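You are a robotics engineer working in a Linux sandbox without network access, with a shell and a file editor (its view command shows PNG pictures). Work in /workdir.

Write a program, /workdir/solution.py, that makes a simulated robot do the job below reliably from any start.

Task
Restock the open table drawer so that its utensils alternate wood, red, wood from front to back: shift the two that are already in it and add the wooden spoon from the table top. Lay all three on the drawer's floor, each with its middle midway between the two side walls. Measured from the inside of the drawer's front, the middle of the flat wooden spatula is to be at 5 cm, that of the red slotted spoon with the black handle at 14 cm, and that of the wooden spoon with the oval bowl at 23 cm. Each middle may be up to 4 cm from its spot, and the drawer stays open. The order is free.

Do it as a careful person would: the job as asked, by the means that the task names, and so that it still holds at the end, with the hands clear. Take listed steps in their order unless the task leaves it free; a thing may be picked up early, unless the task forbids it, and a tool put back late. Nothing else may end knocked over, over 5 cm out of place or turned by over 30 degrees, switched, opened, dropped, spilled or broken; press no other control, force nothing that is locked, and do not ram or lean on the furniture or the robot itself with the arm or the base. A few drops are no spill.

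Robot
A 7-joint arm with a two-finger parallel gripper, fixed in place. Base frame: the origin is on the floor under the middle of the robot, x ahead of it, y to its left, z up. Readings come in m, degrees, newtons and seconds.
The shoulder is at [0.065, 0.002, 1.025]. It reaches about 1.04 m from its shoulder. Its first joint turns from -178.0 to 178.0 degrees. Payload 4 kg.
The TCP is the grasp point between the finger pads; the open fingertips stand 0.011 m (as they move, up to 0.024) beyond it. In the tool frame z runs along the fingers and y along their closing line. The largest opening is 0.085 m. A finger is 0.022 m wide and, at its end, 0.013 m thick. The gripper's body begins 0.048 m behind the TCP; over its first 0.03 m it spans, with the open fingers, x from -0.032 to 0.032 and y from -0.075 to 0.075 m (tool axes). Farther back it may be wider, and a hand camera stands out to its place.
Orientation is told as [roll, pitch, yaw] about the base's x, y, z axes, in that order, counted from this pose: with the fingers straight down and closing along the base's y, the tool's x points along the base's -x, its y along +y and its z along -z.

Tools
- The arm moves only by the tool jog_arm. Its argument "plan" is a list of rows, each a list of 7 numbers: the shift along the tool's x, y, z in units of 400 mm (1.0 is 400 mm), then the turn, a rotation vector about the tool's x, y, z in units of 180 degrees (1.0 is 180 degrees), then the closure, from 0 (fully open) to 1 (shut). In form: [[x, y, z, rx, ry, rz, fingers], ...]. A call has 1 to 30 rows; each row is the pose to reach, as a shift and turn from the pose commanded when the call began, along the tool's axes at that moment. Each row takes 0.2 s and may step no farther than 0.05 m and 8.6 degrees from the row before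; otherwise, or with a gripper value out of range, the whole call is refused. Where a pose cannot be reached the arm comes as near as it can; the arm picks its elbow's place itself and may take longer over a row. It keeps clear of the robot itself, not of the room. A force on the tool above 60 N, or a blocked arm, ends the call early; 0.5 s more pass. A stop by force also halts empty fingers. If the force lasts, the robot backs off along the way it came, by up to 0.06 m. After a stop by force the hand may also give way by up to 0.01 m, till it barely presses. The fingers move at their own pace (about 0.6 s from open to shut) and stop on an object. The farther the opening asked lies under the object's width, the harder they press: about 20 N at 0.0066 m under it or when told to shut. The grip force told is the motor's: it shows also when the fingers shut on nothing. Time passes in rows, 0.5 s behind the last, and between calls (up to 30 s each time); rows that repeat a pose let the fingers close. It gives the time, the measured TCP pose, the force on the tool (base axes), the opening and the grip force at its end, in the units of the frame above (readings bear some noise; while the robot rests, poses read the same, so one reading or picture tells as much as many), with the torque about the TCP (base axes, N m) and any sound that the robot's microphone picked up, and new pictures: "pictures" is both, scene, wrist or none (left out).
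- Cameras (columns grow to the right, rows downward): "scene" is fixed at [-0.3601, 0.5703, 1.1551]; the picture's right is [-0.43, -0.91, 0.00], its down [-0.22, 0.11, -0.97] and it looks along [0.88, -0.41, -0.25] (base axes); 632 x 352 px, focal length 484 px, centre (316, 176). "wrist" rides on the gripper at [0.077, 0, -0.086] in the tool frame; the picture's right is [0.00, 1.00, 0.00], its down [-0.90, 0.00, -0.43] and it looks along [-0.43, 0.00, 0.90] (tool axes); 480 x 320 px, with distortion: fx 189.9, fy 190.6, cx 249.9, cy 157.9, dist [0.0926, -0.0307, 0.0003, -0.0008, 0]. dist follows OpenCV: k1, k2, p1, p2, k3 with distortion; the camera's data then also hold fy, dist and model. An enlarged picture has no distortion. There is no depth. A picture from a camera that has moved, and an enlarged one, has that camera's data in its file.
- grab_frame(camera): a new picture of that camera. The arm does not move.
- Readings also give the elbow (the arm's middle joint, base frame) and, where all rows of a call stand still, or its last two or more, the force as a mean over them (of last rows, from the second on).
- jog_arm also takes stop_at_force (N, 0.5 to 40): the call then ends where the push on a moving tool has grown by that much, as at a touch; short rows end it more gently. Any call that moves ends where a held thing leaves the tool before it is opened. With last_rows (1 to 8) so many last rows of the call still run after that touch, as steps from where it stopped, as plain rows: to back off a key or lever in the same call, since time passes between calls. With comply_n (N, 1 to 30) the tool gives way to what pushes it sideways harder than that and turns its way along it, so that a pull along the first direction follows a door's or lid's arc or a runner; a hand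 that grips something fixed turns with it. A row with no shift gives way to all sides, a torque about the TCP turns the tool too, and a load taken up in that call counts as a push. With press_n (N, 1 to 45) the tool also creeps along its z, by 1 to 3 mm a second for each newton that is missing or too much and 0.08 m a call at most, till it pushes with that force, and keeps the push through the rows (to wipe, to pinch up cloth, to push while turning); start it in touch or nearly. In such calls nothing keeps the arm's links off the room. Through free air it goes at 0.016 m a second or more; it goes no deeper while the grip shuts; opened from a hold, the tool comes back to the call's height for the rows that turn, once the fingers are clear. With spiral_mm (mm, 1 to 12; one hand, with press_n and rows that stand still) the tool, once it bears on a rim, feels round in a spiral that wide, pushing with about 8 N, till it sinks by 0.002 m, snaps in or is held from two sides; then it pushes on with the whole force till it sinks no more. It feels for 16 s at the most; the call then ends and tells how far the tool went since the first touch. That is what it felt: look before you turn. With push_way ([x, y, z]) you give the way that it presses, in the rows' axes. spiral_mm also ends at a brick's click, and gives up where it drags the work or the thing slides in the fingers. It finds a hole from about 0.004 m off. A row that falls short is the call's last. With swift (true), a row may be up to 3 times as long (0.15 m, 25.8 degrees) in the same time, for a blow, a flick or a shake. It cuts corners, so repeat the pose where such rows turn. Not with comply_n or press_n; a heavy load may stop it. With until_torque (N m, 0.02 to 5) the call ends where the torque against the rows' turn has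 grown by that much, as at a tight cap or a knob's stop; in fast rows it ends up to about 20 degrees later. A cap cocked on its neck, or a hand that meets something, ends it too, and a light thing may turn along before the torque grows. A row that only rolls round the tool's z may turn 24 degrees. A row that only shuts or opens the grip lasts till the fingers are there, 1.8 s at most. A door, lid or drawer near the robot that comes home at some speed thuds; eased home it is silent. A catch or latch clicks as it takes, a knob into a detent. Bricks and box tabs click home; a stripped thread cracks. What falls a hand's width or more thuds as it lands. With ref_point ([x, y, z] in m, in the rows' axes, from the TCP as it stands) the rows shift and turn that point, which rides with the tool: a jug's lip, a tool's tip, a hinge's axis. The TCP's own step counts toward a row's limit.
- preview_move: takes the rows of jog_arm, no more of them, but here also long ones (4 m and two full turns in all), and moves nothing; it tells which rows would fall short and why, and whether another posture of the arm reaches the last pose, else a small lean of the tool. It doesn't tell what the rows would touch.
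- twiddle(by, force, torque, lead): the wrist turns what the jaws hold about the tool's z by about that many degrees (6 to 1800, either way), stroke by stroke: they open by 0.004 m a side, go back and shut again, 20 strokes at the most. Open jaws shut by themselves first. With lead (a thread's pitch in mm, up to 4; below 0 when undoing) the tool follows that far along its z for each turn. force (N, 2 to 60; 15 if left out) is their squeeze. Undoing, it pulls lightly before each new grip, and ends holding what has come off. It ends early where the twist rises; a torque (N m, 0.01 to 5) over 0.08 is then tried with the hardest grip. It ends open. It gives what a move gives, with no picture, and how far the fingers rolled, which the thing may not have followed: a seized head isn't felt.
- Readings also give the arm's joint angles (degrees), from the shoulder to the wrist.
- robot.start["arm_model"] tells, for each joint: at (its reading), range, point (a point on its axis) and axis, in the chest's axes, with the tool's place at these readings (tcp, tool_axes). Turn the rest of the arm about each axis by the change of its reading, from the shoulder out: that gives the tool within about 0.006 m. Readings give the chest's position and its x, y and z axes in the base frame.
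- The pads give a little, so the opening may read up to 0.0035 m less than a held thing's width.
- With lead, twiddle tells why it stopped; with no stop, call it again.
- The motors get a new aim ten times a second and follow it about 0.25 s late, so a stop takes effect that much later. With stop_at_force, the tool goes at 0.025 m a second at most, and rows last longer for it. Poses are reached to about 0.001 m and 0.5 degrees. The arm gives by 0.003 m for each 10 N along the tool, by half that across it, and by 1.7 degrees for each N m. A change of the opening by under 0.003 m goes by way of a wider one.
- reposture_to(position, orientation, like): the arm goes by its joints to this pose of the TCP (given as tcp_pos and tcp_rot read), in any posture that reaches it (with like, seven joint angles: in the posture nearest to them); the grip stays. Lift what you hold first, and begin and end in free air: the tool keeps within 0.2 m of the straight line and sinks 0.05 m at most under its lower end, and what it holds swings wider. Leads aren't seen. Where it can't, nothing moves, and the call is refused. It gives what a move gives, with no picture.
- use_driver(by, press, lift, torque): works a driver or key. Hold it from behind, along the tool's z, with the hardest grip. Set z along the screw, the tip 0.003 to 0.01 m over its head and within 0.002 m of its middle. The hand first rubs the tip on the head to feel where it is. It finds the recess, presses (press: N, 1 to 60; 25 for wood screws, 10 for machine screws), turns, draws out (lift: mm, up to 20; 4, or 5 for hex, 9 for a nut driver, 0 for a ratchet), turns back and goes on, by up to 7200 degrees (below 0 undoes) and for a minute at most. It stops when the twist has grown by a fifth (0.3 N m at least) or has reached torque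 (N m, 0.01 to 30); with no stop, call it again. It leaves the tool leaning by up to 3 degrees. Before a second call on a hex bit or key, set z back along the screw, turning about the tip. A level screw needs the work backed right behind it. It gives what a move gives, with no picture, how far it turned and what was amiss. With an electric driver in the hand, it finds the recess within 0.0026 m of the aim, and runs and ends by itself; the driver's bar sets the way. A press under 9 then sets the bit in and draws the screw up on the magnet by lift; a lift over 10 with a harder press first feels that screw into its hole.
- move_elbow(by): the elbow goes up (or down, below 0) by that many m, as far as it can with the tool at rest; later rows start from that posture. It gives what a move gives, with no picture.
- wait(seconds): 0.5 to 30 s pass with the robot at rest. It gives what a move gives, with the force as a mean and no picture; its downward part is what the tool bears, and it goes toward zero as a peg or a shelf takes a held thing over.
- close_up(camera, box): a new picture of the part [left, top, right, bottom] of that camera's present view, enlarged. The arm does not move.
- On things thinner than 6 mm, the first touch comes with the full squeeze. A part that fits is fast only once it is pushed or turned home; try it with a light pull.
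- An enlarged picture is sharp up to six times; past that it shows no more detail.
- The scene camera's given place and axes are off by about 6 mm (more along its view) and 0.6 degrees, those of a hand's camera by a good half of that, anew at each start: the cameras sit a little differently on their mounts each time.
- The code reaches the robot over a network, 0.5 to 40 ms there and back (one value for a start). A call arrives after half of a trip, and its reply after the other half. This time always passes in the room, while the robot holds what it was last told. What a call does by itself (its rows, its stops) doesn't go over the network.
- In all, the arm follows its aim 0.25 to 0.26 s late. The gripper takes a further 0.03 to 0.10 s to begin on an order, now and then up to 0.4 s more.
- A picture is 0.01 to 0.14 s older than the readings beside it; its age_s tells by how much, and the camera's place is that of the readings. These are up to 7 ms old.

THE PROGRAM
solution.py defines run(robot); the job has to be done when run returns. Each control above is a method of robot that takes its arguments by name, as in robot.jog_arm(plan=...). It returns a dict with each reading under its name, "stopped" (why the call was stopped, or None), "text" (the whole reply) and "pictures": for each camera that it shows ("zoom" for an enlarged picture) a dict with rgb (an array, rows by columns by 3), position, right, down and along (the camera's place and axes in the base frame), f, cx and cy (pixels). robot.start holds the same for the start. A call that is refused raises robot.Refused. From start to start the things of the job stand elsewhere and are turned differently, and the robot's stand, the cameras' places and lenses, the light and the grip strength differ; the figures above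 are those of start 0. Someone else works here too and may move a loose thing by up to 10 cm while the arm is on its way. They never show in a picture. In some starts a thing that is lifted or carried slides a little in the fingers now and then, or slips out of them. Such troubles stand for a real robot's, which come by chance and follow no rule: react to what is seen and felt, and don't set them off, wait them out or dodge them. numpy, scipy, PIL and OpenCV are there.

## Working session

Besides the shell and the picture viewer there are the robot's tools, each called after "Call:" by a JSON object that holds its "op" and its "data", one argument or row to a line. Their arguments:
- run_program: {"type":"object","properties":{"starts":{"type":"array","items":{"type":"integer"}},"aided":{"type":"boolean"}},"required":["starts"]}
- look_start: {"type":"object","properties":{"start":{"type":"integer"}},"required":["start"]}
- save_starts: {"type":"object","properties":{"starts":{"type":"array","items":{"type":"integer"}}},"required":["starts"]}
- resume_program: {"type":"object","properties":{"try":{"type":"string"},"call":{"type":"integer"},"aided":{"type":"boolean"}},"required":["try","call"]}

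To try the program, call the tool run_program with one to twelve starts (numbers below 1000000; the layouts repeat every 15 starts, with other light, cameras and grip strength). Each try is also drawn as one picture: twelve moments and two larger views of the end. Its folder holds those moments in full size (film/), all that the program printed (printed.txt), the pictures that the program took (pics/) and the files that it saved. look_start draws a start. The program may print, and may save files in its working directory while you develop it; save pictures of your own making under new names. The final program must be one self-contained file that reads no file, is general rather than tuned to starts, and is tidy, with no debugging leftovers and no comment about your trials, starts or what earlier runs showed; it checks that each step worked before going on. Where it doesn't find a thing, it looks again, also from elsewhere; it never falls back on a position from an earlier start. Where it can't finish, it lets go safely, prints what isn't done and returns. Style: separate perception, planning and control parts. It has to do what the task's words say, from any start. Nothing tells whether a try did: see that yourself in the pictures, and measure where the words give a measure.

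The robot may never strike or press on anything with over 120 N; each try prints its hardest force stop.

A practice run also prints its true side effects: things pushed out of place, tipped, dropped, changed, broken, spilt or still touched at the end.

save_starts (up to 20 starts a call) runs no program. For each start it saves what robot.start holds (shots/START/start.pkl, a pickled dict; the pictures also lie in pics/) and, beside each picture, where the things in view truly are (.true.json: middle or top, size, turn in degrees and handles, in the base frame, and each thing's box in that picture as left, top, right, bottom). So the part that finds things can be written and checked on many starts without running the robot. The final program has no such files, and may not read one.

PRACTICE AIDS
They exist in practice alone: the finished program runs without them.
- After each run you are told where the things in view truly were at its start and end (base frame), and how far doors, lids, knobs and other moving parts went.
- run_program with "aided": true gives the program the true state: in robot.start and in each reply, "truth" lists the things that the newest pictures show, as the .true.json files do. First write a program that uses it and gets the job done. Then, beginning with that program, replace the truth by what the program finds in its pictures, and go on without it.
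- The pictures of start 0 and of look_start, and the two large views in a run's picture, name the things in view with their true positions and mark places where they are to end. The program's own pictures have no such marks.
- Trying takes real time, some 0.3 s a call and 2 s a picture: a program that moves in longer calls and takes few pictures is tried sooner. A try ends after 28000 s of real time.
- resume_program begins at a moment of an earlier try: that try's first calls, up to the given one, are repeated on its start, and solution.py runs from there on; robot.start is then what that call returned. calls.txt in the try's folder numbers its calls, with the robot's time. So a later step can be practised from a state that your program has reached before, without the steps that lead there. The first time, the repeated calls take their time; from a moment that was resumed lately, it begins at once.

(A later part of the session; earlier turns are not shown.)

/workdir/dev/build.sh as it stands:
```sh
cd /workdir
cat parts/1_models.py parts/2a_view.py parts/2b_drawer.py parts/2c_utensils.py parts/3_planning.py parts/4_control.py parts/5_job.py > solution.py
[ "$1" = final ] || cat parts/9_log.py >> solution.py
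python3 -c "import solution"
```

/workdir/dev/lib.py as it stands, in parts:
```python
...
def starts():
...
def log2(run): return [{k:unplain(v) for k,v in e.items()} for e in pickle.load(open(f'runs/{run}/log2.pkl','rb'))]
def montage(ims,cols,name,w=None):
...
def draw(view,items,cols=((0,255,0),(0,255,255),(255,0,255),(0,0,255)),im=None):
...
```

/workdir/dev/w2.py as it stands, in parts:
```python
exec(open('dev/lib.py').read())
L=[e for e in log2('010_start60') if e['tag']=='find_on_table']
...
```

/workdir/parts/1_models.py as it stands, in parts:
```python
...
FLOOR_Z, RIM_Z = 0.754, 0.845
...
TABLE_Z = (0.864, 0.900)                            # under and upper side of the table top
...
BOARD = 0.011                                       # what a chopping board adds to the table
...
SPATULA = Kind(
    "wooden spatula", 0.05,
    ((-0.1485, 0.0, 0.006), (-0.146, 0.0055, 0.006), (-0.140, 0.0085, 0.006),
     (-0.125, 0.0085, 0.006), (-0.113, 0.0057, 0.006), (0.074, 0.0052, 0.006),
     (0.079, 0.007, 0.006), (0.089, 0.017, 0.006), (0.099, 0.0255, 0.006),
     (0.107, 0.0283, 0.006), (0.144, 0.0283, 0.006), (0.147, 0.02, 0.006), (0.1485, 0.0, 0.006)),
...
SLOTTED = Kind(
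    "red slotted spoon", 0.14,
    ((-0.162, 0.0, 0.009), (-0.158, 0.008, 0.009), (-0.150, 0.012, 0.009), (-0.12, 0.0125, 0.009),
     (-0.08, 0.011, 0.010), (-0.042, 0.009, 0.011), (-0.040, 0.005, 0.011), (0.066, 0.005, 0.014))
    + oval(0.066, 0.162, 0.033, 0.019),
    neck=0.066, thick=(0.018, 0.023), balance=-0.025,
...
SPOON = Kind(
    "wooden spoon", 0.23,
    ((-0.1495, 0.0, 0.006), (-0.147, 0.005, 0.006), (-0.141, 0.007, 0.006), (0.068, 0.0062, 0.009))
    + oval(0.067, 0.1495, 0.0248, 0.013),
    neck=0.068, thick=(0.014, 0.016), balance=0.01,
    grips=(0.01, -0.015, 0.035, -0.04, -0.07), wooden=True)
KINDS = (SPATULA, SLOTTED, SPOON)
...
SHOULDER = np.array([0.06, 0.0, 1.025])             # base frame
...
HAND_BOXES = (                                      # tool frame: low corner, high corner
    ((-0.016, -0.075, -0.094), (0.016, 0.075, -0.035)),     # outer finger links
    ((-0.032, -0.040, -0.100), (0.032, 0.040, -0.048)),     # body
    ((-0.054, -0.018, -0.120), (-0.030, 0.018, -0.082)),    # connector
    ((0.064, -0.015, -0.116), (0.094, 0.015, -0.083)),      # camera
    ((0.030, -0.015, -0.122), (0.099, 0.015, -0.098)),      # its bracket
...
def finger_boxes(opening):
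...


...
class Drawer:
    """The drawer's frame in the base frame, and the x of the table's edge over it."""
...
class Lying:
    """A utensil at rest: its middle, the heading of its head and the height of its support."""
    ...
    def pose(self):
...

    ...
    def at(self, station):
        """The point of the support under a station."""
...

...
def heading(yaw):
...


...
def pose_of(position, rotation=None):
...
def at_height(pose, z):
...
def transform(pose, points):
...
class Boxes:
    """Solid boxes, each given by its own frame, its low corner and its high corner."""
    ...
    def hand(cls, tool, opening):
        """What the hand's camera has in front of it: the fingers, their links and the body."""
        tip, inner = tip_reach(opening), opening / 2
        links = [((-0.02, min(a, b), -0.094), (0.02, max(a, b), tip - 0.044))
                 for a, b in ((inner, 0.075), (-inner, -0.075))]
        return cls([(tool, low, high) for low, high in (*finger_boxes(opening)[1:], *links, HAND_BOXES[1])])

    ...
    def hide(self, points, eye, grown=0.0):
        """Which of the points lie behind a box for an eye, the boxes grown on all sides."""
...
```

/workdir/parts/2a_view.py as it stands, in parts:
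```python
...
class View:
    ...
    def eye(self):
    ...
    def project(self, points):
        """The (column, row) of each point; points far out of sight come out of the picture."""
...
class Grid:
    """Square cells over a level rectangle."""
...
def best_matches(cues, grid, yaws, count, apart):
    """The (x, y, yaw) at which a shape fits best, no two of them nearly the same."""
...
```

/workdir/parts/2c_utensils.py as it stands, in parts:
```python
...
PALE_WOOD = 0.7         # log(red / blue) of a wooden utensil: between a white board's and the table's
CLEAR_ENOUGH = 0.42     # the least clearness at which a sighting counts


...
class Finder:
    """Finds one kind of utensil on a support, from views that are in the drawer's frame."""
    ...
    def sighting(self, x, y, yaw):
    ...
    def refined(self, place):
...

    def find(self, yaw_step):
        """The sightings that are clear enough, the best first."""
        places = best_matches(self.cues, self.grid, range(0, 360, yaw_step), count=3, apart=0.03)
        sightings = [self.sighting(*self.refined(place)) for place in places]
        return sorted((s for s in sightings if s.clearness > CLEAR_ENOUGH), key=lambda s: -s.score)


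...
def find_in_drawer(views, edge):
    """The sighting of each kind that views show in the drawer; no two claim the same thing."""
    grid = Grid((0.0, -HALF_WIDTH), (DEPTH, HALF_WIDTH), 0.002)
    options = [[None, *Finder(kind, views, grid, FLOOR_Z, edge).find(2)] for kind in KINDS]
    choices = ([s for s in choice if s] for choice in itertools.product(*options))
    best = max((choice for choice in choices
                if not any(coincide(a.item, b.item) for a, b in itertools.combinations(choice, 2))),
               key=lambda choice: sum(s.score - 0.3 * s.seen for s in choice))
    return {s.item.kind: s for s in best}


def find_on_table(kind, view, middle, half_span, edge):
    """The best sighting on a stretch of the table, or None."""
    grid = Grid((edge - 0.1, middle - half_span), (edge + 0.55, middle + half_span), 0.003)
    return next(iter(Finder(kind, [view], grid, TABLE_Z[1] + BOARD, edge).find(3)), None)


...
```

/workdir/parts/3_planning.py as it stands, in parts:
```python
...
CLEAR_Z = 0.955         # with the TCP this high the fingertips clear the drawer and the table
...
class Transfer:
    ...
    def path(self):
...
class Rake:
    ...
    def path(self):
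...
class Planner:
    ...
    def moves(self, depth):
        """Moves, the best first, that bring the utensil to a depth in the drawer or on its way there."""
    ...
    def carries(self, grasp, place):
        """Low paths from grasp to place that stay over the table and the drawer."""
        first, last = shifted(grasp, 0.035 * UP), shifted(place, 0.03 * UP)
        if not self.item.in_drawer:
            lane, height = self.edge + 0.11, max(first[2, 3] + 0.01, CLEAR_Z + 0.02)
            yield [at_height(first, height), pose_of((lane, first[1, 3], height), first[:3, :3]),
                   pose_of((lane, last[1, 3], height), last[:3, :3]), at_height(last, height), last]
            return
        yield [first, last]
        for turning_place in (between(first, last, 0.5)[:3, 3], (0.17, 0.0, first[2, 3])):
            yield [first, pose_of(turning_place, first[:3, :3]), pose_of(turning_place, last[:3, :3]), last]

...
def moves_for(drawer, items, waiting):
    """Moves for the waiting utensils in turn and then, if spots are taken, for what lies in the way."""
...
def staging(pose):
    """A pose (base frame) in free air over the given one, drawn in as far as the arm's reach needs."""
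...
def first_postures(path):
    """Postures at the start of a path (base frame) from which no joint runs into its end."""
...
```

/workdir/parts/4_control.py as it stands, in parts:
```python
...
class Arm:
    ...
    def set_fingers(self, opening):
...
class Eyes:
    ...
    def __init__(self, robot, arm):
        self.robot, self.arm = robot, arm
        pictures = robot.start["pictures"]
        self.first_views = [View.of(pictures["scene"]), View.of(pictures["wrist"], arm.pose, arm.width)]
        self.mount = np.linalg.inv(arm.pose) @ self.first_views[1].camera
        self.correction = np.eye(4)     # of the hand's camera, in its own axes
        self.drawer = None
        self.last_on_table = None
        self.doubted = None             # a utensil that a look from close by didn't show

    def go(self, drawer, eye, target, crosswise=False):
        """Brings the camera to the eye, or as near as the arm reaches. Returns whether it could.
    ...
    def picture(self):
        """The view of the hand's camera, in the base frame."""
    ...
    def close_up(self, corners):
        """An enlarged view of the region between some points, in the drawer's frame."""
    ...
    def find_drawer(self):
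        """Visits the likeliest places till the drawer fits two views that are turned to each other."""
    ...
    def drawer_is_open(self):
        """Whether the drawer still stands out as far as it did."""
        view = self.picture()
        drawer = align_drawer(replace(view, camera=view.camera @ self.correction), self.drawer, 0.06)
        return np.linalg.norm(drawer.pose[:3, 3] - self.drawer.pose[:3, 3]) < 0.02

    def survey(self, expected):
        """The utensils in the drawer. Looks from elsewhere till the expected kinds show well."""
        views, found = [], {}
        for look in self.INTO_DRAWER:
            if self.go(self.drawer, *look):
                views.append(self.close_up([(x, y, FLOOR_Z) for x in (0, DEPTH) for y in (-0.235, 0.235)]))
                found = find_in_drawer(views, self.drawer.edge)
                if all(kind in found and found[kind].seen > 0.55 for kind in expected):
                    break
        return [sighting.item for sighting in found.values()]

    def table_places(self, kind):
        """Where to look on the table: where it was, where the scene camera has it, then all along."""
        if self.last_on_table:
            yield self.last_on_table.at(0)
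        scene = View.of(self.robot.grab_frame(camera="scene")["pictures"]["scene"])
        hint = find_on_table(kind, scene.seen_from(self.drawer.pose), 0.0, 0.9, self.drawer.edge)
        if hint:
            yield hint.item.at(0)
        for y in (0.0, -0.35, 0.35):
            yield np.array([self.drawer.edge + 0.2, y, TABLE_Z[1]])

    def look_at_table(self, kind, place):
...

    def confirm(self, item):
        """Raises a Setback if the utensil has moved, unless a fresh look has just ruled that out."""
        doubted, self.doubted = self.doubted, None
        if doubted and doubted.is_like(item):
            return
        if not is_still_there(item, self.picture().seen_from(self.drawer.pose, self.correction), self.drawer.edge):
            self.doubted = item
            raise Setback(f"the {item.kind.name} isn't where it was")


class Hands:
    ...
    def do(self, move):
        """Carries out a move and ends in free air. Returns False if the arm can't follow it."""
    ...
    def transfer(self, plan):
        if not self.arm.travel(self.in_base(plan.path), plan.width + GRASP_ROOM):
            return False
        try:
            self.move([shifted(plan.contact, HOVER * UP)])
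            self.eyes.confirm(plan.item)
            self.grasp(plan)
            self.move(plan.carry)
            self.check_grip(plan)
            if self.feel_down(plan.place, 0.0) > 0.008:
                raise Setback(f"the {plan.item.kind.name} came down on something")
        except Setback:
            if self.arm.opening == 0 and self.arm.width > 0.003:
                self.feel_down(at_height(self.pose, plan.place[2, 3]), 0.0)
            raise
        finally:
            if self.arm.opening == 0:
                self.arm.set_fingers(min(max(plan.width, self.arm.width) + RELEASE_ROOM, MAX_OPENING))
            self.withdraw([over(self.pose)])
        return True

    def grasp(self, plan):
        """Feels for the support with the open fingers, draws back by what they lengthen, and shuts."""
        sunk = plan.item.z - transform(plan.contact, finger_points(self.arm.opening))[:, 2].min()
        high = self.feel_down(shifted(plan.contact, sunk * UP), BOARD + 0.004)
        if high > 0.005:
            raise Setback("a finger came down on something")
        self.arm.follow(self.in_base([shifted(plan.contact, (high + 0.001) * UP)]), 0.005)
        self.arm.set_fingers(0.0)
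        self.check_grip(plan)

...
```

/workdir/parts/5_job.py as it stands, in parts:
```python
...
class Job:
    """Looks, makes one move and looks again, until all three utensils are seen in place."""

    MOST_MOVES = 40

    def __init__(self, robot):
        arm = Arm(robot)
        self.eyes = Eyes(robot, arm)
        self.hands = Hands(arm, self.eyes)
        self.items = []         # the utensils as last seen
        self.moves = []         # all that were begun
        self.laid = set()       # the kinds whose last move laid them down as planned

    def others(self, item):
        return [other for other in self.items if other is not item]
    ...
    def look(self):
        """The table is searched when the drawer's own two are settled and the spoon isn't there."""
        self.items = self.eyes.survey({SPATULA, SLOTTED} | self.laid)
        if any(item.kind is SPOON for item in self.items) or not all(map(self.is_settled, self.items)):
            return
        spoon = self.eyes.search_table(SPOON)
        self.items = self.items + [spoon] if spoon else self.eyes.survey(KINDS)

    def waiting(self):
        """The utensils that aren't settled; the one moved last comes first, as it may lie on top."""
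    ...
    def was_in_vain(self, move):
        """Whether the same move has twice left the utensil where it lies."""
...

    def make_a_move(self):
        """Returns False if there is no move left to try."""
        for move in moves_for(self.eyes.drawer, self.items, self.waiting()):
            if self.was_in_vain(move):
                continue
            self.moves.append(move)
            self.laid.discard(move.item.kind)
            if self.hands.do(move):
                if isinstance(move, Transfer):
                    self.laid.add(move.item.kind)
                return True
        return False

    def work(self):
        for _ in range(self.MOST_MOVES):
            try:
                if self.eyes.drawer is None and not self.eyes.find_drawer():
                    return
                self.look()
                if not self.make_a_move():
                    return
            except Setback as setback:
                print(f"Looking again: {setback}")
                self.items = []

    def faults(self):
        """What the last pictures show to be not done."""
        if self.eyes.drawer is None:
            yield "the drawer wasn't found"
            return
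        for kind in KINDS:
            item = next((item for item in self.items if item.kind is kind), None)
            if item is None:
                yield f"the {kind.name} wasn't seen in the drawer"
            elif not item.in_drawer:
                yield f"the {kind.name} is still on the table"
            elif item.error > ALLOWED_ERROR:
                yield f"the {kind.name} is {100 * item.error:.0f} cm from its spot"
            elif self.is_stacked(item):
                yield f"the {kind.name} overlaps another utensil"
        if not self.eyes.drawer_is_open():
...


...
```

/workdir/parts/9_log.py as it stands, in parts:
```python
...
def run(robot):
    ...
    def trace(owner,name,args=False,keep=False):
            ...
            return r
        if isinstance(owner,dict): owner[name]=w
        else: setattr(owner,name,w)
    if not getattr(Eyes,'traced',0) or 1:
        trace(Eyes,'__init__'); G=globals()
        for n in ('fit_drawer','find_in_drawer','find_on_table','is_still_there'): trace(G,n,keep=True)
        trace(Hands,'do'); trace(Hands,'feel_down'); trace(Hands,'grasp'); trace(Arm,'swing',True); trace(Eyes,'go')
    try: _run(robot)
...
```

View /workdir/dev/v.png

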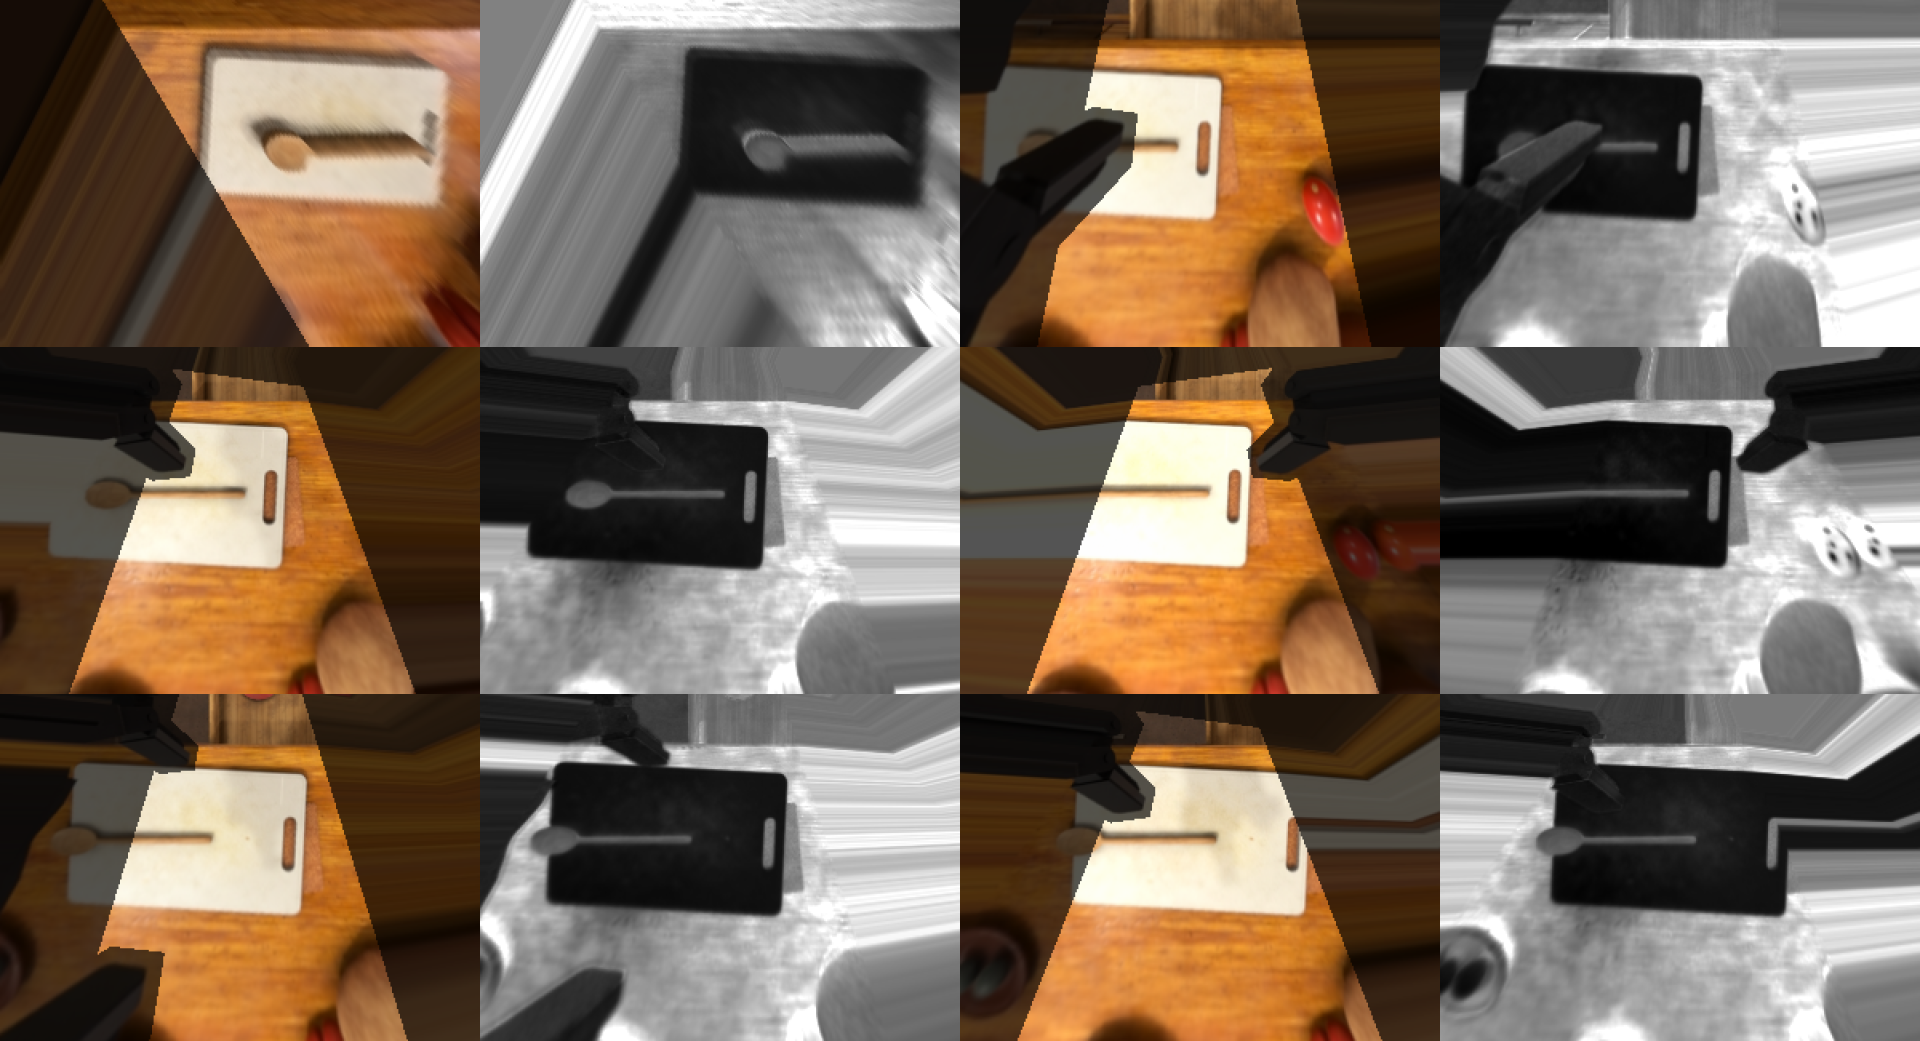

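```bash
cd /workdir && cat > dev/w3.py <<'E'
exec(open('dev/lib.py').read())
ims=[]
for run in sys.argv[1:]:
  for e in log2(run):
    if e['tag']=='is_still_there':
        item,view,edge=e['args']
        finder = Finder(item.kind, [view], Grid(item.at(0) - 0.2, item.at(0) + 0.2, 0.002), item.z, edge)
        def clearness(across, spin, along=0.0):
            x, y, _ = transform(item.pose, (0, across, 0)) + along * heading(item.yaw + spin)
            return finder.sighting(x, y, item.yaw + spin).clearness
        line = max(itertools.product(np.arange(-0.008, 0.0081, 0.001), range(-3, 4)), key=lambda p: clearness(*p))
        here, slid = (max(clearness(*line, sign * along) for along in shifts for sign in (-1, 1)) for shifts in (np.arange(0, 0.01, 0.002), np.arange(0.03, 0.11, 0.004)))
        print(run,e['time'],item.kind.name,np.round(line,3),round(here,2),round(slid,2),finder.sighting(item.x,item.y,item.yaw).seen)
        im=draw(view,[item])
        g=Grid(item.at(0) - 0.3, item.at(0) + 0.3, 0.002).at(item.z); hid=Boxes.hand(view.tool,view.opening).hide(g,view.eye,.003)
        for p in view.project(g[hid])[::3]: cv2.circle(im,(int(p[0]),int(p[1])),0,(0,0,255),-1)
        cv2.putText(im,'%s %.2f %.2f'%(run[4:],here,slid),(5,15),0,.5,(255,255,255))
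        ims.append(im)
montage(ims,4,'dev/v.png',480)
E
python3 dev/w3.py 010_start60 010_start54 010_start50
```

```text
010_start60 48.8 wooden spatula [-0.001  0.   ] 0.32 0.26 0.5709108
010_start60 179.6 red slotted spoon [0. 0.] 0.86 0.64 0.41775927
010_start54 50.8 wooden spatula [-0.001  1.   ] 0.61 0.61 0.5408828
010_start54 150.2 wooden spatula [-0.001  0.   ] 0.62 0.61 0.5333936
010_start54 246.9 red slotted spoon [-0.001  1.   ] 0.78 0.32 0.5790859
010_start54 289.4 red slotted spoon [0. 1.] 0.83 0.45 0.64113635
010_start54 340.1 wooden spoon [ 0.003 -1.   ] 0.89 0.79 0.54044634
010_start50 35.7 wooden spatula [0.001 0.   ] 0.6 0.57 0.51804984
010_start50 136.4 red slotted spoon [0.003 0.   ] 0.88 0.64 0.41107467
010_start50 188.4 wooden spoon [ 0.003 -1.   ] 0.9 0.78 0.5196402
```

View /workdir/dev/v.png

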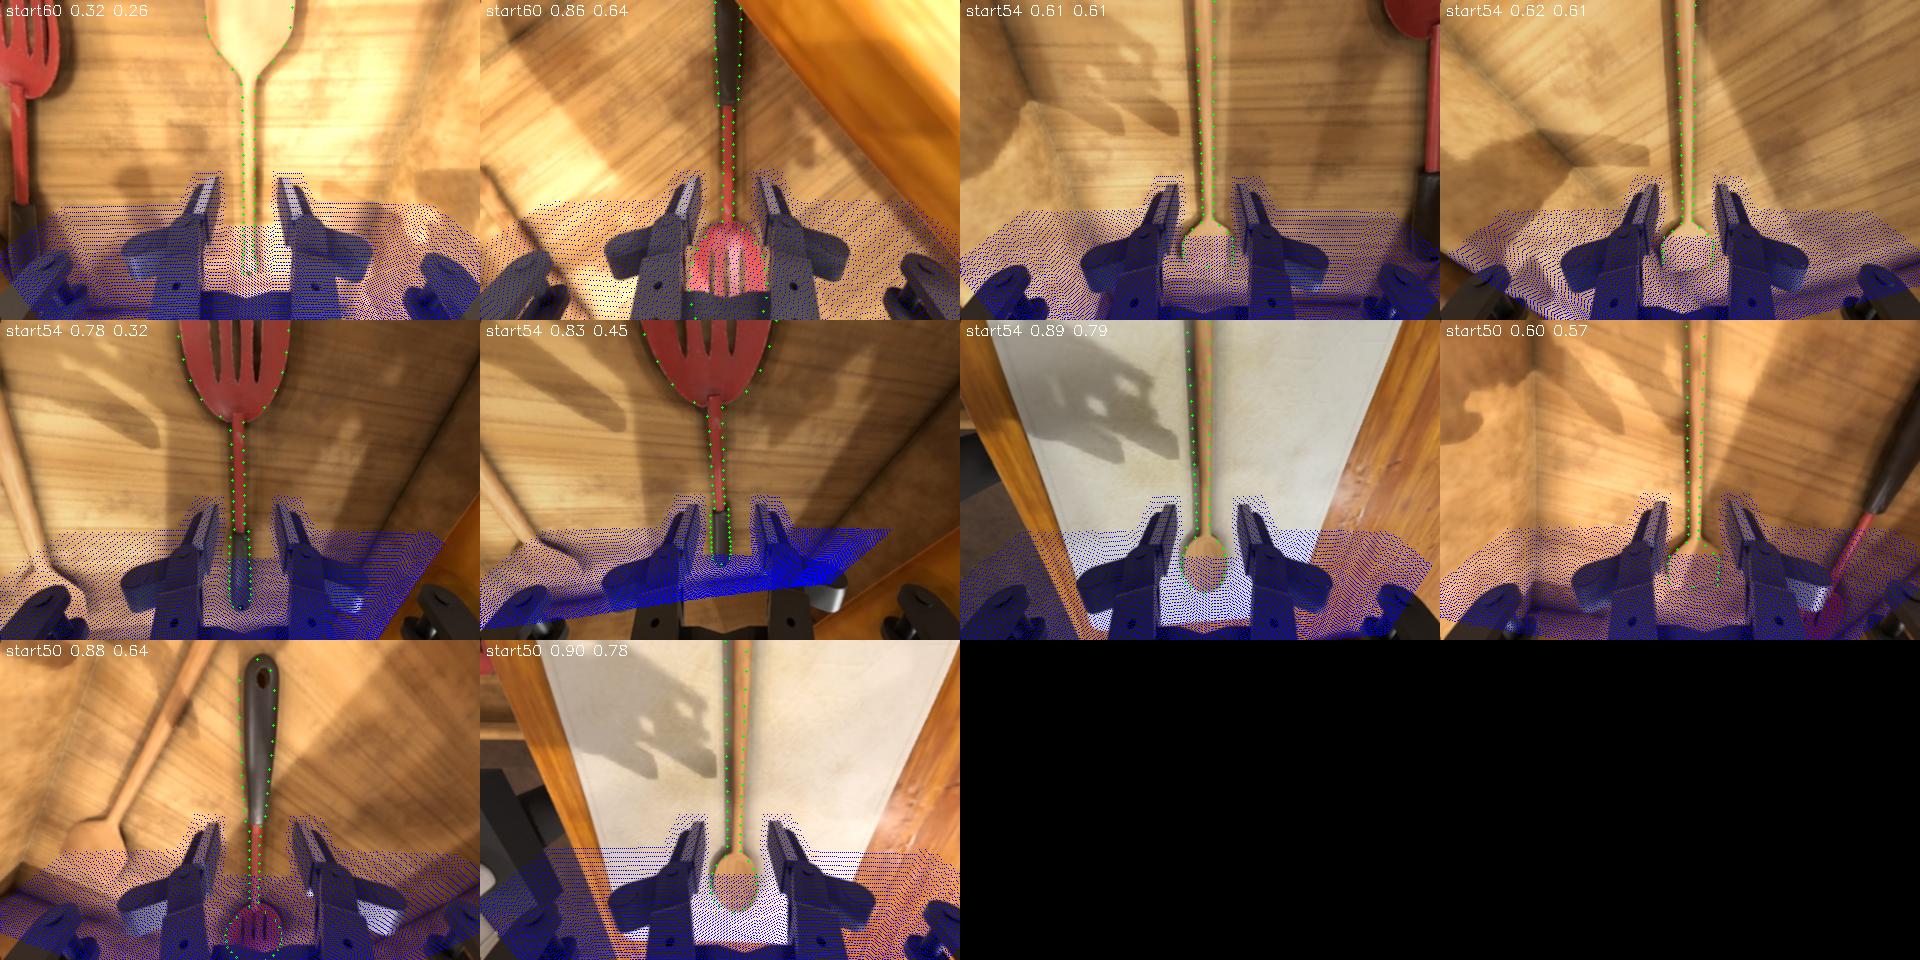

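```bash
cd /workdir && cp -r parts dev/parts_v1 && python3 - <<'E'
import re
def sub(f,a,b):
    s=open(f).read(); assert s.count(a)==1,(f,a,s.count(a)); open(f,'w').write(s.replace(a,b))
sub('parts/1_models.py','''        return cls([(tool, low, high) for low, high in (*finger_boxes(opening)[1:], *links, HAND_BOXES[1])])''',
'''        body = ((-0.032, -0.075, -0.1), (0.032, 0.075, -0.064))
        return cls([(tool, low, high) for low, high in (*finger_boxes(opening)[1:], *links, body)])''')
sub('parts/2c_utensils.py','''CLEAR_ENOUGH = 0.42     # the least clearness at which a sighting counts
''','''CLEAR_IN_DRAWER = 0.42  # the least clearness at which a sighting counts, wood on wood
CLEAR_ON_TABLE = 0.7    # and among the many other edges on the table
''')
sub('parts/2c_utensils.py','''    def find(self, yaw_step):
        """The sightings that are clear enough, the best first."""
        places = best_matches(self.cues, self.grid, range(0, 360, yaw_step), count=3, apart=0.03)
        sightings = [self.sighting(*self.refined(place)) for place in places]
        return sorted((s for s in sightings if s.clearness > CLEAR_ENOUGH), key=lambda s: -s.score)
''','''    def find(self, count, clearness):
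        """Those of the `count` best matches that are clear enough, the best first."""
        places = best_matches(self.cues, self.grid, range(0, 360, 2), count, apart=0.03)
        sightings = [self.sighting(*self.refined(place)) for place in places]
        return sorted((s for s in sightings if s.clearness > clearness), key=lambda s: -s.score)
''')
sub('parts/2c_utensils.py','edge).find(2)] for kind','edge).find(3, CLEAR_IN_DRAWER)] for kind')
sub('parts/2c_utensils.py','''def find_on_table(kind, view, middle, half_span, edge):
    """The best sighting on a stretch of the table, or None."""
    grid = Grid((edge - 0.1, middle - half_span), (edge + 0.55, middle + half_span), 0.003)
    return next(iter(Finder(kind, [view], grid, TABLE_Z[1] + BOARD, edge).find(3)), None)
''','''def find_on_table(kind, view, edge):
    """The best sighting on the stretch of the table in front of the camera, or None."""
    grid = Grid((edge - 0.1, view.eye[1] - 0.55), (edge + 0.5, view.eye[1] + 0.55), 0.003)
    return next(iter(Finder(kind, [view], grid, TABLE_Z[1] + BOARD, edge).find(12, CLEAR_ON_TABLE)), None)
''')
s=open('parts/4_control.py').read()
a=s.index('    def table_places('); b=s.index('    def confirm(')
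s=s[:a]+'''    def look_at_table(self, kind, x, y, half_span):
        """The best sighting of a utensil within about `half_span` of a place on the table, or None."""
        z = TABLE_Z[1]
        if not self.go(self.drawer, np.array([min(x - 0.1, self.drawer.edge), y, z + 0.35]), (x, y, z), crosswise=True):
            return None
        view = self.close_up([(x + a, y + b, z) for a in (-0.2, 0.2) for b in (-half_span, half_span)])
        return find_on_table(kind, view, self.drawer.edge)

    def search_table(self, kind):
        """The utensil on the table, or None. Wide looks find it and a close one measures it."""
        for y in (0.0, -0.3, 0.3):
            glimpse = self.look_at_table(kind, self.drawer.edge + 0.17, y, 0.5)
            sighting = glimpse and self.look_at_table(kind, glimpse.item.x, glimpse.item.y, 0.25)
            if sighting:
                return sighting.item
        return None

'''+s[b:]
s=s.replace("        self.last_on_table = None\n","")
s=s.replace('''        """Whether the drawer still stands out as far as it did."""
        view = self.picture()
''','''        """Whether the drawer still stands out as far as it did."""
        self.go(self.drawer, *self.INTO_DRAWER[0])
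        view = self.picture()
''')
s=s.replace('''            self.eyes.confirm(plan.item)
            self.grasp(plan)''','''            self.grasp(plan)''')
s=s.replace('''        self.arm.set_fingers(0.0)
''','''        self.eyes.confirm(plan.item)
        self.arm.set_fingers(0.0)
''')
open('parts/4_control.py','w').write(s)
sub('parts/3_planning.py','''            lane, height = self.edge + 0.11, max(first[2, 3] + 0.01, CLEAR_Z + 0.02)
            yield [at_height(first, height), pose_of((lane, first[1, 3], height), first[:3, :3]),
                   pose_of((lane, last[1, 3], height), last[:3, :3]), at_height(last, height), last]
            return
''','''            height = max(first[2, 3] + 0.01, CLEAR_Z + 0.02)
            for lane in (self.edge + 0.11, self.edge + 0.06):
                yield [at_height(first, height), pose_of((min(lane, first[0, 3]), first[1, 3], height), first[:3, :3]),
                       pose_of((lane, last[1, 3], height), last[:3, :3]), at_height(last, height), last]
            return
''')
E
cat > dev/p1.py <<'E'
# offline: spoon on the table anywhere within 10 cm; rakes are taken as pure shifts
exec(open('dev/lib.py').read())
D={n%15:d for n,_,d in starts()}
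others=[Lying(SPATULA,.055,0,-90,FLOOR_Z),Lying(SLOTTED,.138,0,-90,FLOOR_Z)]
def feasible(dr,m): return next(first_postures([dr.pose@p for p in [staging(dr.pose@m.path[0]) if 0 else m.path[0],*m.path]]),None) is not None
for n in map(int,sys.argv[1:]) if sys.argv[1:] else sorted(D):
    dr=Drawer(D[n],.286); out=[]; worst=0
    for dx,dy in [(0,0)]+[(.1*np.cos(a),.1*np.sin(a)) for a in np.radians(range(0,360,45))]:
        it=Lying(SPOON,.461+dx,-.262+dy,-90,.911); s=''
        for k in range(5):
            t=time.process_time()
            m=next((m for m in moves_for(dr,others+[it],[it]) if feasible(dr,m)),None); worst=max(worst,time.process_time()-t)
            if m is None: s+='X(%.2f,%.2f)'%(it.x,it.y); break
            if isinstance(m,Transfer): s+='T'; break
            s+='r'; L=(m.pull[-1][:3,3]-m.pull[0][:3,3])@m.way-.015
            it=replace(it,x=it.x+L*m.way[0],y=it.y+L*m.way[1])
        out.append(s)
    print(n,transform(np.linalg.inv(dr.pose),SHOULDER).round(2),out,'%.1fs'%worst,flush=True)
E
python3 dev/p1.py
```

```text
0 [-0.32  0.02  1.02] ['rT', 'rrT', 'rrT', 'rT', 'T', 'T', 'T', 'rT', 'rrT'] 1.3s
1 [-0.07 -0.54  1.02] ['T', 'T', 'T', 'T', 'T', 'T', 'T', 'T', 'T'] 1.0s
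2 [ 0.08 -0.49  1.02] ['T', 'T', 'T', 'T', 'T', 'T', 'T', 'T', 'T'] 1.0s
3 [-0.2  -0.54  1.02] ['T', 'rT', 'rT', 'T', 'T', 'T', 'T', 'T', 'rT'] 4.4s
4 [-0.11 -0.62  1.02] ['T', 'T', 'T', 'T', 'T', 'T', 'T', 'T', 'T'] 4.7s
5 [-0.1  -0.54  1.02] ['T', 'T', 'T', 'T', 'T', 'T', 'T', 'T', 'T'] 0.9s
6 [-0.   -0.58  1.02] ['T', 'T', 'T', 'T', 'T', 'T', 'T', 'T', 'T'] 0.9s
7 [-0.02 -0.54  1.02] ['T', 'T', 'T', 'T', 'T', 'T', 'T', 'T', 'T'] 1.0s
8 [-0.02 -0.59  1.02] ['T', 'T', 'T', 'T', 'T', 'T', 'T', 'T', 'T'] 1.0s
9 [-0.2  -0.44  1.02] ['T', 'rT', 'rT', 'T', 'T', 'T', 'T', 'T', 'rT'] 1.0s
10 [-0.3  -0.24  1.02] ['rT', 'rrT', 'rrT', 'rT', 'T', 'T', 'T', 'rT', 'rrT'] 1.2s
11 [-0.07 -0.54  1.02] ['T', 'T', 'T', 'T', 'T', 'T', 'T', 'T', 'T'] 1.0s
12 [-0.2  -0.44  1.02] ['T', 'rT', 'rT', 'T', 'T', 'T', 'T', 'T', 'rT'] 1.0s
13 [-0.25 -0.38  1.02] ['T', 'rT', 'rT', 'T', 'T', 'T', 'T', 'T', 'rT'] 1.0s
14 [ 0.05 -0.58  1.02] ['T', 'T', 'T', 'T', 'T', 'T', 'T', 'T', 'T'] 0.9s
```

```bash
cd /workdir && python3 - <<'E'
def sub(f,a,b):
    s=open(f).read(); assert s.count(a)==1,(f,a,s.count(a)); open(f,'w').write(s.replace(a,b))
sub('parts/4_control.py','''    def survey(self, expected):
        """The utensils in the drawer. Looks from elsewhere till the expected kinds show well."""
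        views, found = [], {}
        for look in self.INTO_DRAWER:
''','''    def survey(self, expected, first=0):
        """The utensils in the drawer. Looks from elsewhere till the expected kinds show well."""
        views, found = [], {}
        for look in self.INTO_DRAWER[first:] + self.INTO_DRAWER[:first]:
''')
sub('parts/5_job.py','''    MOST_MOVES = 40
''','''    MOST_MOVES, MOST_LOOKS = 40, 60
''')
sub('parts/5_job.py','''        self.laid = set()       # the kinds whose last move laid them down as planned
''','''        self.laid = set()       # the kinds whose last move laid them down as planned
        self.idle = 0           # the looks in a row that led to no move
''')
sub('parts/5_job.py','''        self.items = self.eyes.survey({SPATULA, SLOTTED} | self.laid)
''','''        self.items = self.eyes.survey({SPATULA, SLOTTED} | self.laid, self.idle)
''')
sub('parts/5_job.py','''else self.eyes.survey(KINDS)''','''else self.eyes.survey(KINDS, self.idle)''')
s=open('parts/5_job.py').read()
a=s.index('    def make_a_move('); b=s.index('    def faults(')
s=s[:a]+'''    def make_a_move(self):
        """Returns False if there is no move left to try."""
        for move in moves_for(self.eyes.drawer, self.items, self.waiting()):
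            if self.was_in_vain(move):
                continue
            self.moves.append(move)
            self.laid.discard(move.item.kind)
            if self.hands.do(move):
                if isinstance(move, Transfer):
                    self.laid.add(move.item.kind)
                return True
        return False

    def work(self):
        for _ in range(self.MOST_LOOKS):
            try:
                if self.eyes.drawer is None and not self.eyes.find_drawer():
                    return
                self.look()
                if (len(self.items) == len(KINDS) and not self.waiting()) or len(self.moves) >= self.MOST_MOVES:
                    return
                self.idle = 0 if self.make_a_move() else self.idle + 1
                if self.idle == 3:
                    return
            except Setback as setback:
                print(f"Looking again: {setback}")
                self.items, self.idle = [], 0

'''+s[b:]
open('parts/5_job.py','w').write(s)
s=open('parts/9_log.py').read()
s=s.replace("    if not getattr(Eyes,'traced',0) or 1:\n","    saved=[]\n    if 1:\n")
s=s.replace("        if isinstance(owner,dict): owner[name]=w\n","        saved.append((owner,name,fn))\n        if isinstance(owner,dict): owner[name]=w\n")
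s=s.replace("    finally:\n","    finally:\n        for o,n,fn in saved: o.__setitem__(n,fn) if isinstance(o,dict) else setattr(o,n,fn)\n")
s=s.replace("trace(Eyes,'go')","trace(Eyes,'go'); trace(Eyes,'drawer_is_open')")
open('parts/9_log.py','w').write(s)
E
sh dev/build.sh
```

```text
(no output)
```

Call:
{"op": "run_program", "data": {
  "starts": [75,61,62,63,64,70]
}}

```text
start 75: the program ran to its end; ended at 362 s after 137 calls; force stops 0; side effects: none; picture: runs/011_start75/film.png
truly, at the start (base frame, m): wooden spatula middle [0.396, 0.304, 0.759], turned -45.0 degrees; spoon drawer top [0.444, 0.352, 0.754], turned -45.0 degrees; slotted spoon middle [0.536, 0.439, 0.765], turned -70.0 degrees; wooden spoon middle [0.814, 0.352, 0.919], turned -45.0 degrees; second table drawer middle [0.402, 0.31, 0.782], slid to 0.33 (shut 0.0, open 0.33)
truly, at the end (base frame, m): wooden spatula middle [0.343, 0.251, 0.759], turned -45.0 degrees; spoon drawer top [0.444, 0.352, 0.754], turned -45.0 degrees; slotted spoon middle [0.398, 0.308, 0.765], turned -45.0 degrees; wooden spoon middle [0.463, 0.371, 0.761], turned -45.0 degrees; second table drawer middle [0.402, 0.31, 0.782], slid to 0.33 (shut 0.0, open 0.33)
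truly, parts that move: second table drawer slides from 0 (shut) to 330 (open) mm: 330 at the start, 330 to 330 on the way, 330 at the end; third table drawer slides from 0 (shut) to 330 (open) mm: 0 at the start, 0 to 0 on the way, 0 at the end
Looking again: the wooden spatula isn't where it was
Done: wooden spatula 0.8 cm from its spot, red slotted spoon 0.5 cm from its spot, wooden spoon 0.2 cm from its spot.

start 61: the program ran to its end; ended at 348 s after 134 calls; force stops 0; side effects: none; picture: runs/011_start61/film.png
truly, at the start (base frame, m): wooden spatula middle [0.587, 0.241, 0.759], turned -135.0 degrees; spoon drawer top [0.635, 0.192, 0.754], turned -135.0 degrees; slotted spoon middle [0.682, 0.143, 0.765], turned -143.0 degrees; wooden spoon middle [0.634, -0.178, 0.919], turned -135.0 degrees
truly, at the end (base frame, m): wooden spatula middle [0.531, 0.295, 0.759], turned -135.0 degrees; spoon drawer top [0.635, 0.192, 0.754], turned -135.0 degrees; slotted spoon middle [0.592, 0.237, 0.765], turned -135.0 degrees; wooden spoon middle [0.651, 0.174, 0.761], turned -134.0 degrees; second table drawer middle [0.593, 0.234, 0.782], slid to 0.3299 (shut 0.0, open 0.33)
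truly, parts that move: second table drawer slides from 0 (shut) to 330 (open) mm: 330 at the start, 329.9 to 330 on the way, 329.9 at the end; third table drawer slides from 0 (shut) to 330 (open) mm: 0 at the start, 0 to 0 on the way, 0 at the end
Looking again: the wooden spatula isn't where it was
Done: wooden spatula 0.6 cm from its spot, red slotted spoon 0.4 cm from its spot, wooden spoon 0.4 cm from its spot.

start 62: the program ran to its end; ended at 242 s after 98 calls; force stops 0; side effects: none; picture: runs/011_start62/film.png
truly, at the start (base frame, m): wooden spatula middle [0.445, 0.311, 0.759], turned -135.0 degrees; spoon drawer top [0.494, 0.263, 0.754], turned -135.0 degrees; slotted spoon middle [0.567, 0.194, 0.765], turned 14.0 degrees; wooden spoon middle [0.493, -0.107, 0.919], turned -135.0 degrees; second table drawer middle [0.452, 0.305, 0.782], slid to 0.33 (shut 0.0, open 0.33)
truly, at the end (base frame, m): wooden spatula middle [0.387, 0.367, 0.759], turned -137.0 degrees; spoon drawer top [0.494, 0.263, 0.754], turned -135.0 degrees; slotted spoon middle [0.449, 0.306, 0.765], turned 45.0 degrees; wooden spoon middle [0.511, 0.244, 0.761], turned -135.0 degrees; second table drawer middle [0.452, 0.305, 0.782], slid to 0.3299 (shut 0.0, open 0.33)
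truly, parts that move: second table drawer slides from 0 (shut) to 330 (open) mm: 330 at the start, 329.9 to 330 on the way, 329.9 at the end; third table drawer slides from 0 (shut) to 330 (open) mm: 0 at the start, 0 to 0 on the way, 0 at the end
Done: wooden spatula 0.3 cm from its spot, red slotted spoon 0.1 cm from its spot, wooden spoon 0.3 cm from its spot.

start 63: the program ran to its end; ended at 270 s after 100 calls; force stops 0; side effects: none; picture: runs/011_start63/film.png
truly, at the start (base frame, m): wooden spatula middle [0.395, 0.535, 0.759], turned -90.0 degrees; spoon drawer top [0.463, 0.535, 0.754], turned -90.0 degrees; slotted spoon middle [0.55, 0.551, 0.765], turned -105.0 degrees; wooden spoon middle [0.724, 0.273, 0.919], turned -90.0 degrees
truly, at the end (base frame, m): wooden spatula middle [0.315, 0.535, 0.759], turned -90.0 degrees; spoon drawer top [0.463, 0.535, 0.754], turned -90.0 degrees; slotted spoon middle [0.399, 0.536, 0.765], turned -90.0 degrees; wooden spoon middle [0.488, 0.532, 0.761], turned -90.0 degrees; second table drawer middle [0.404, 0.535, 0.782], slid to 0.33 (shut 0.0, open 0.33)
truly, parts that move: second table drawer slides from 0 (shut) to 330 (open) mm: 330 at the start, 330 to 330 on the way, 330 at the end; third table drawer slides from 0 (shut) to 330 (open) mm: 0 at the start, 0 to 0 on the way, 0 at the end
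Done: wooden spatula 0.4 cm from its spot, red slotted spoon 0.6 cm from its spot, wooden spoon 0.3 cm from its spot.

start 64: the program ran to its end; ended at 352 s after 153 calls; force stops 0; side effects: none; picture: runs/011_start64/film.png
truly, at the start (base frame, m): wooden spatula middle [0.685, -0.245, 0.759], turned 180.0 degrees; spoon drawer top [0.685, -0.313, 0.754], turned 180.0 degrees; slotted spoon middle [0.672, -0.378, 0.765], turned -166.0 degrees; wooden spoon middle [0.423, -0.574, 0.919], turned 180.0 degrees
truly, at the end (base frame, m): wooden spatula middle [0.684, -0.17, 0.759], turned 180.0 degrees; spoon drawer top [0.685, -0.313, 0.754], turned 180.0 degrees; slotted spoon middle [0.682, -0.252, 0.765], turned -180.0 degrees; wooden spoon middle [0.683, -0.339, 0.761], turned -180.0 degrees; second table drawer middle [0.685, -0.254, 0.782], slid to 0.33 (shut 0.0, open 0.33)
truly, parts that move: second table drawer slides from 0 (shut) to 330 (open) mm: 330 at the start, 330 to 330 on the way, 330 at the end; third table drawer slides from 0 (shut) to 330 (open) mm: 0 at the start, 0 to 0 on the way, 0 at the end
Looking again: stopped in row 4: the held thing left the tool; the commanded pose is now the measured one
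Looking again: stopped in row 8: the held thing left the tool; the commanded pose is now the measured one
Done: wooden spatula 0.8 cm from its spot, red slotted spoon 0.1 cm from its spot, wooden spoon 0.3 cm from its spot.

start 70: the program ran to its end; ended at 338 s after 121 calls; force stops 0; side effects: none; picture: runs/011_start70/film.png
truly, at the start (base frame, m): wooden spatula middle [0.495, 0.235, 0.759], turned -90.0 degrees; spoon drawer top [0.563, 0.235, 0.754], turned -90.0 degrees; slotted spoon middle [0.646, 0.258, 0.765], turned 63.0 degrees; wooden spoon middle [0.824, -0.027, 0.919], turned -90.0 degrees; second table drawer middle [0.504, 0.235, 0.782], slid to 0.33 (shut 0.0, open 0.33)
truly, at the end (base frame, m): wooden spatula middle [0.413, 0.237, 0.759], turned -91.0 degrees; spoon drawer top [0.563, 0.235, 0.754], turned -90.0 degrees; slotted spoon middle [0.502, 0.239, 0.765], turned 90.0 degrees; wooden spoon middle [0.59, 0.234, 0.761], turned -90.0 degrees; second table drawer middle [0.504, 0.235, 0.782], slid to 0.33 (shut 0.0, open 0.33)
truly, parts that move: second table drawer slides from 0 (shut) to 330 (open) mm: 330 at the start, 330 to 330 on the way, 330 at the end; third table drawer slides from 0 (shut) to 330 (open) mm: 0 at the start, 0 to 0 on the way, 0 at the end
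Done: wooden spatula 0.2 cm from its spot, red slotted spoon 0.4 cm from its spot, wooden spoon 0.2 cm from its spot.
```

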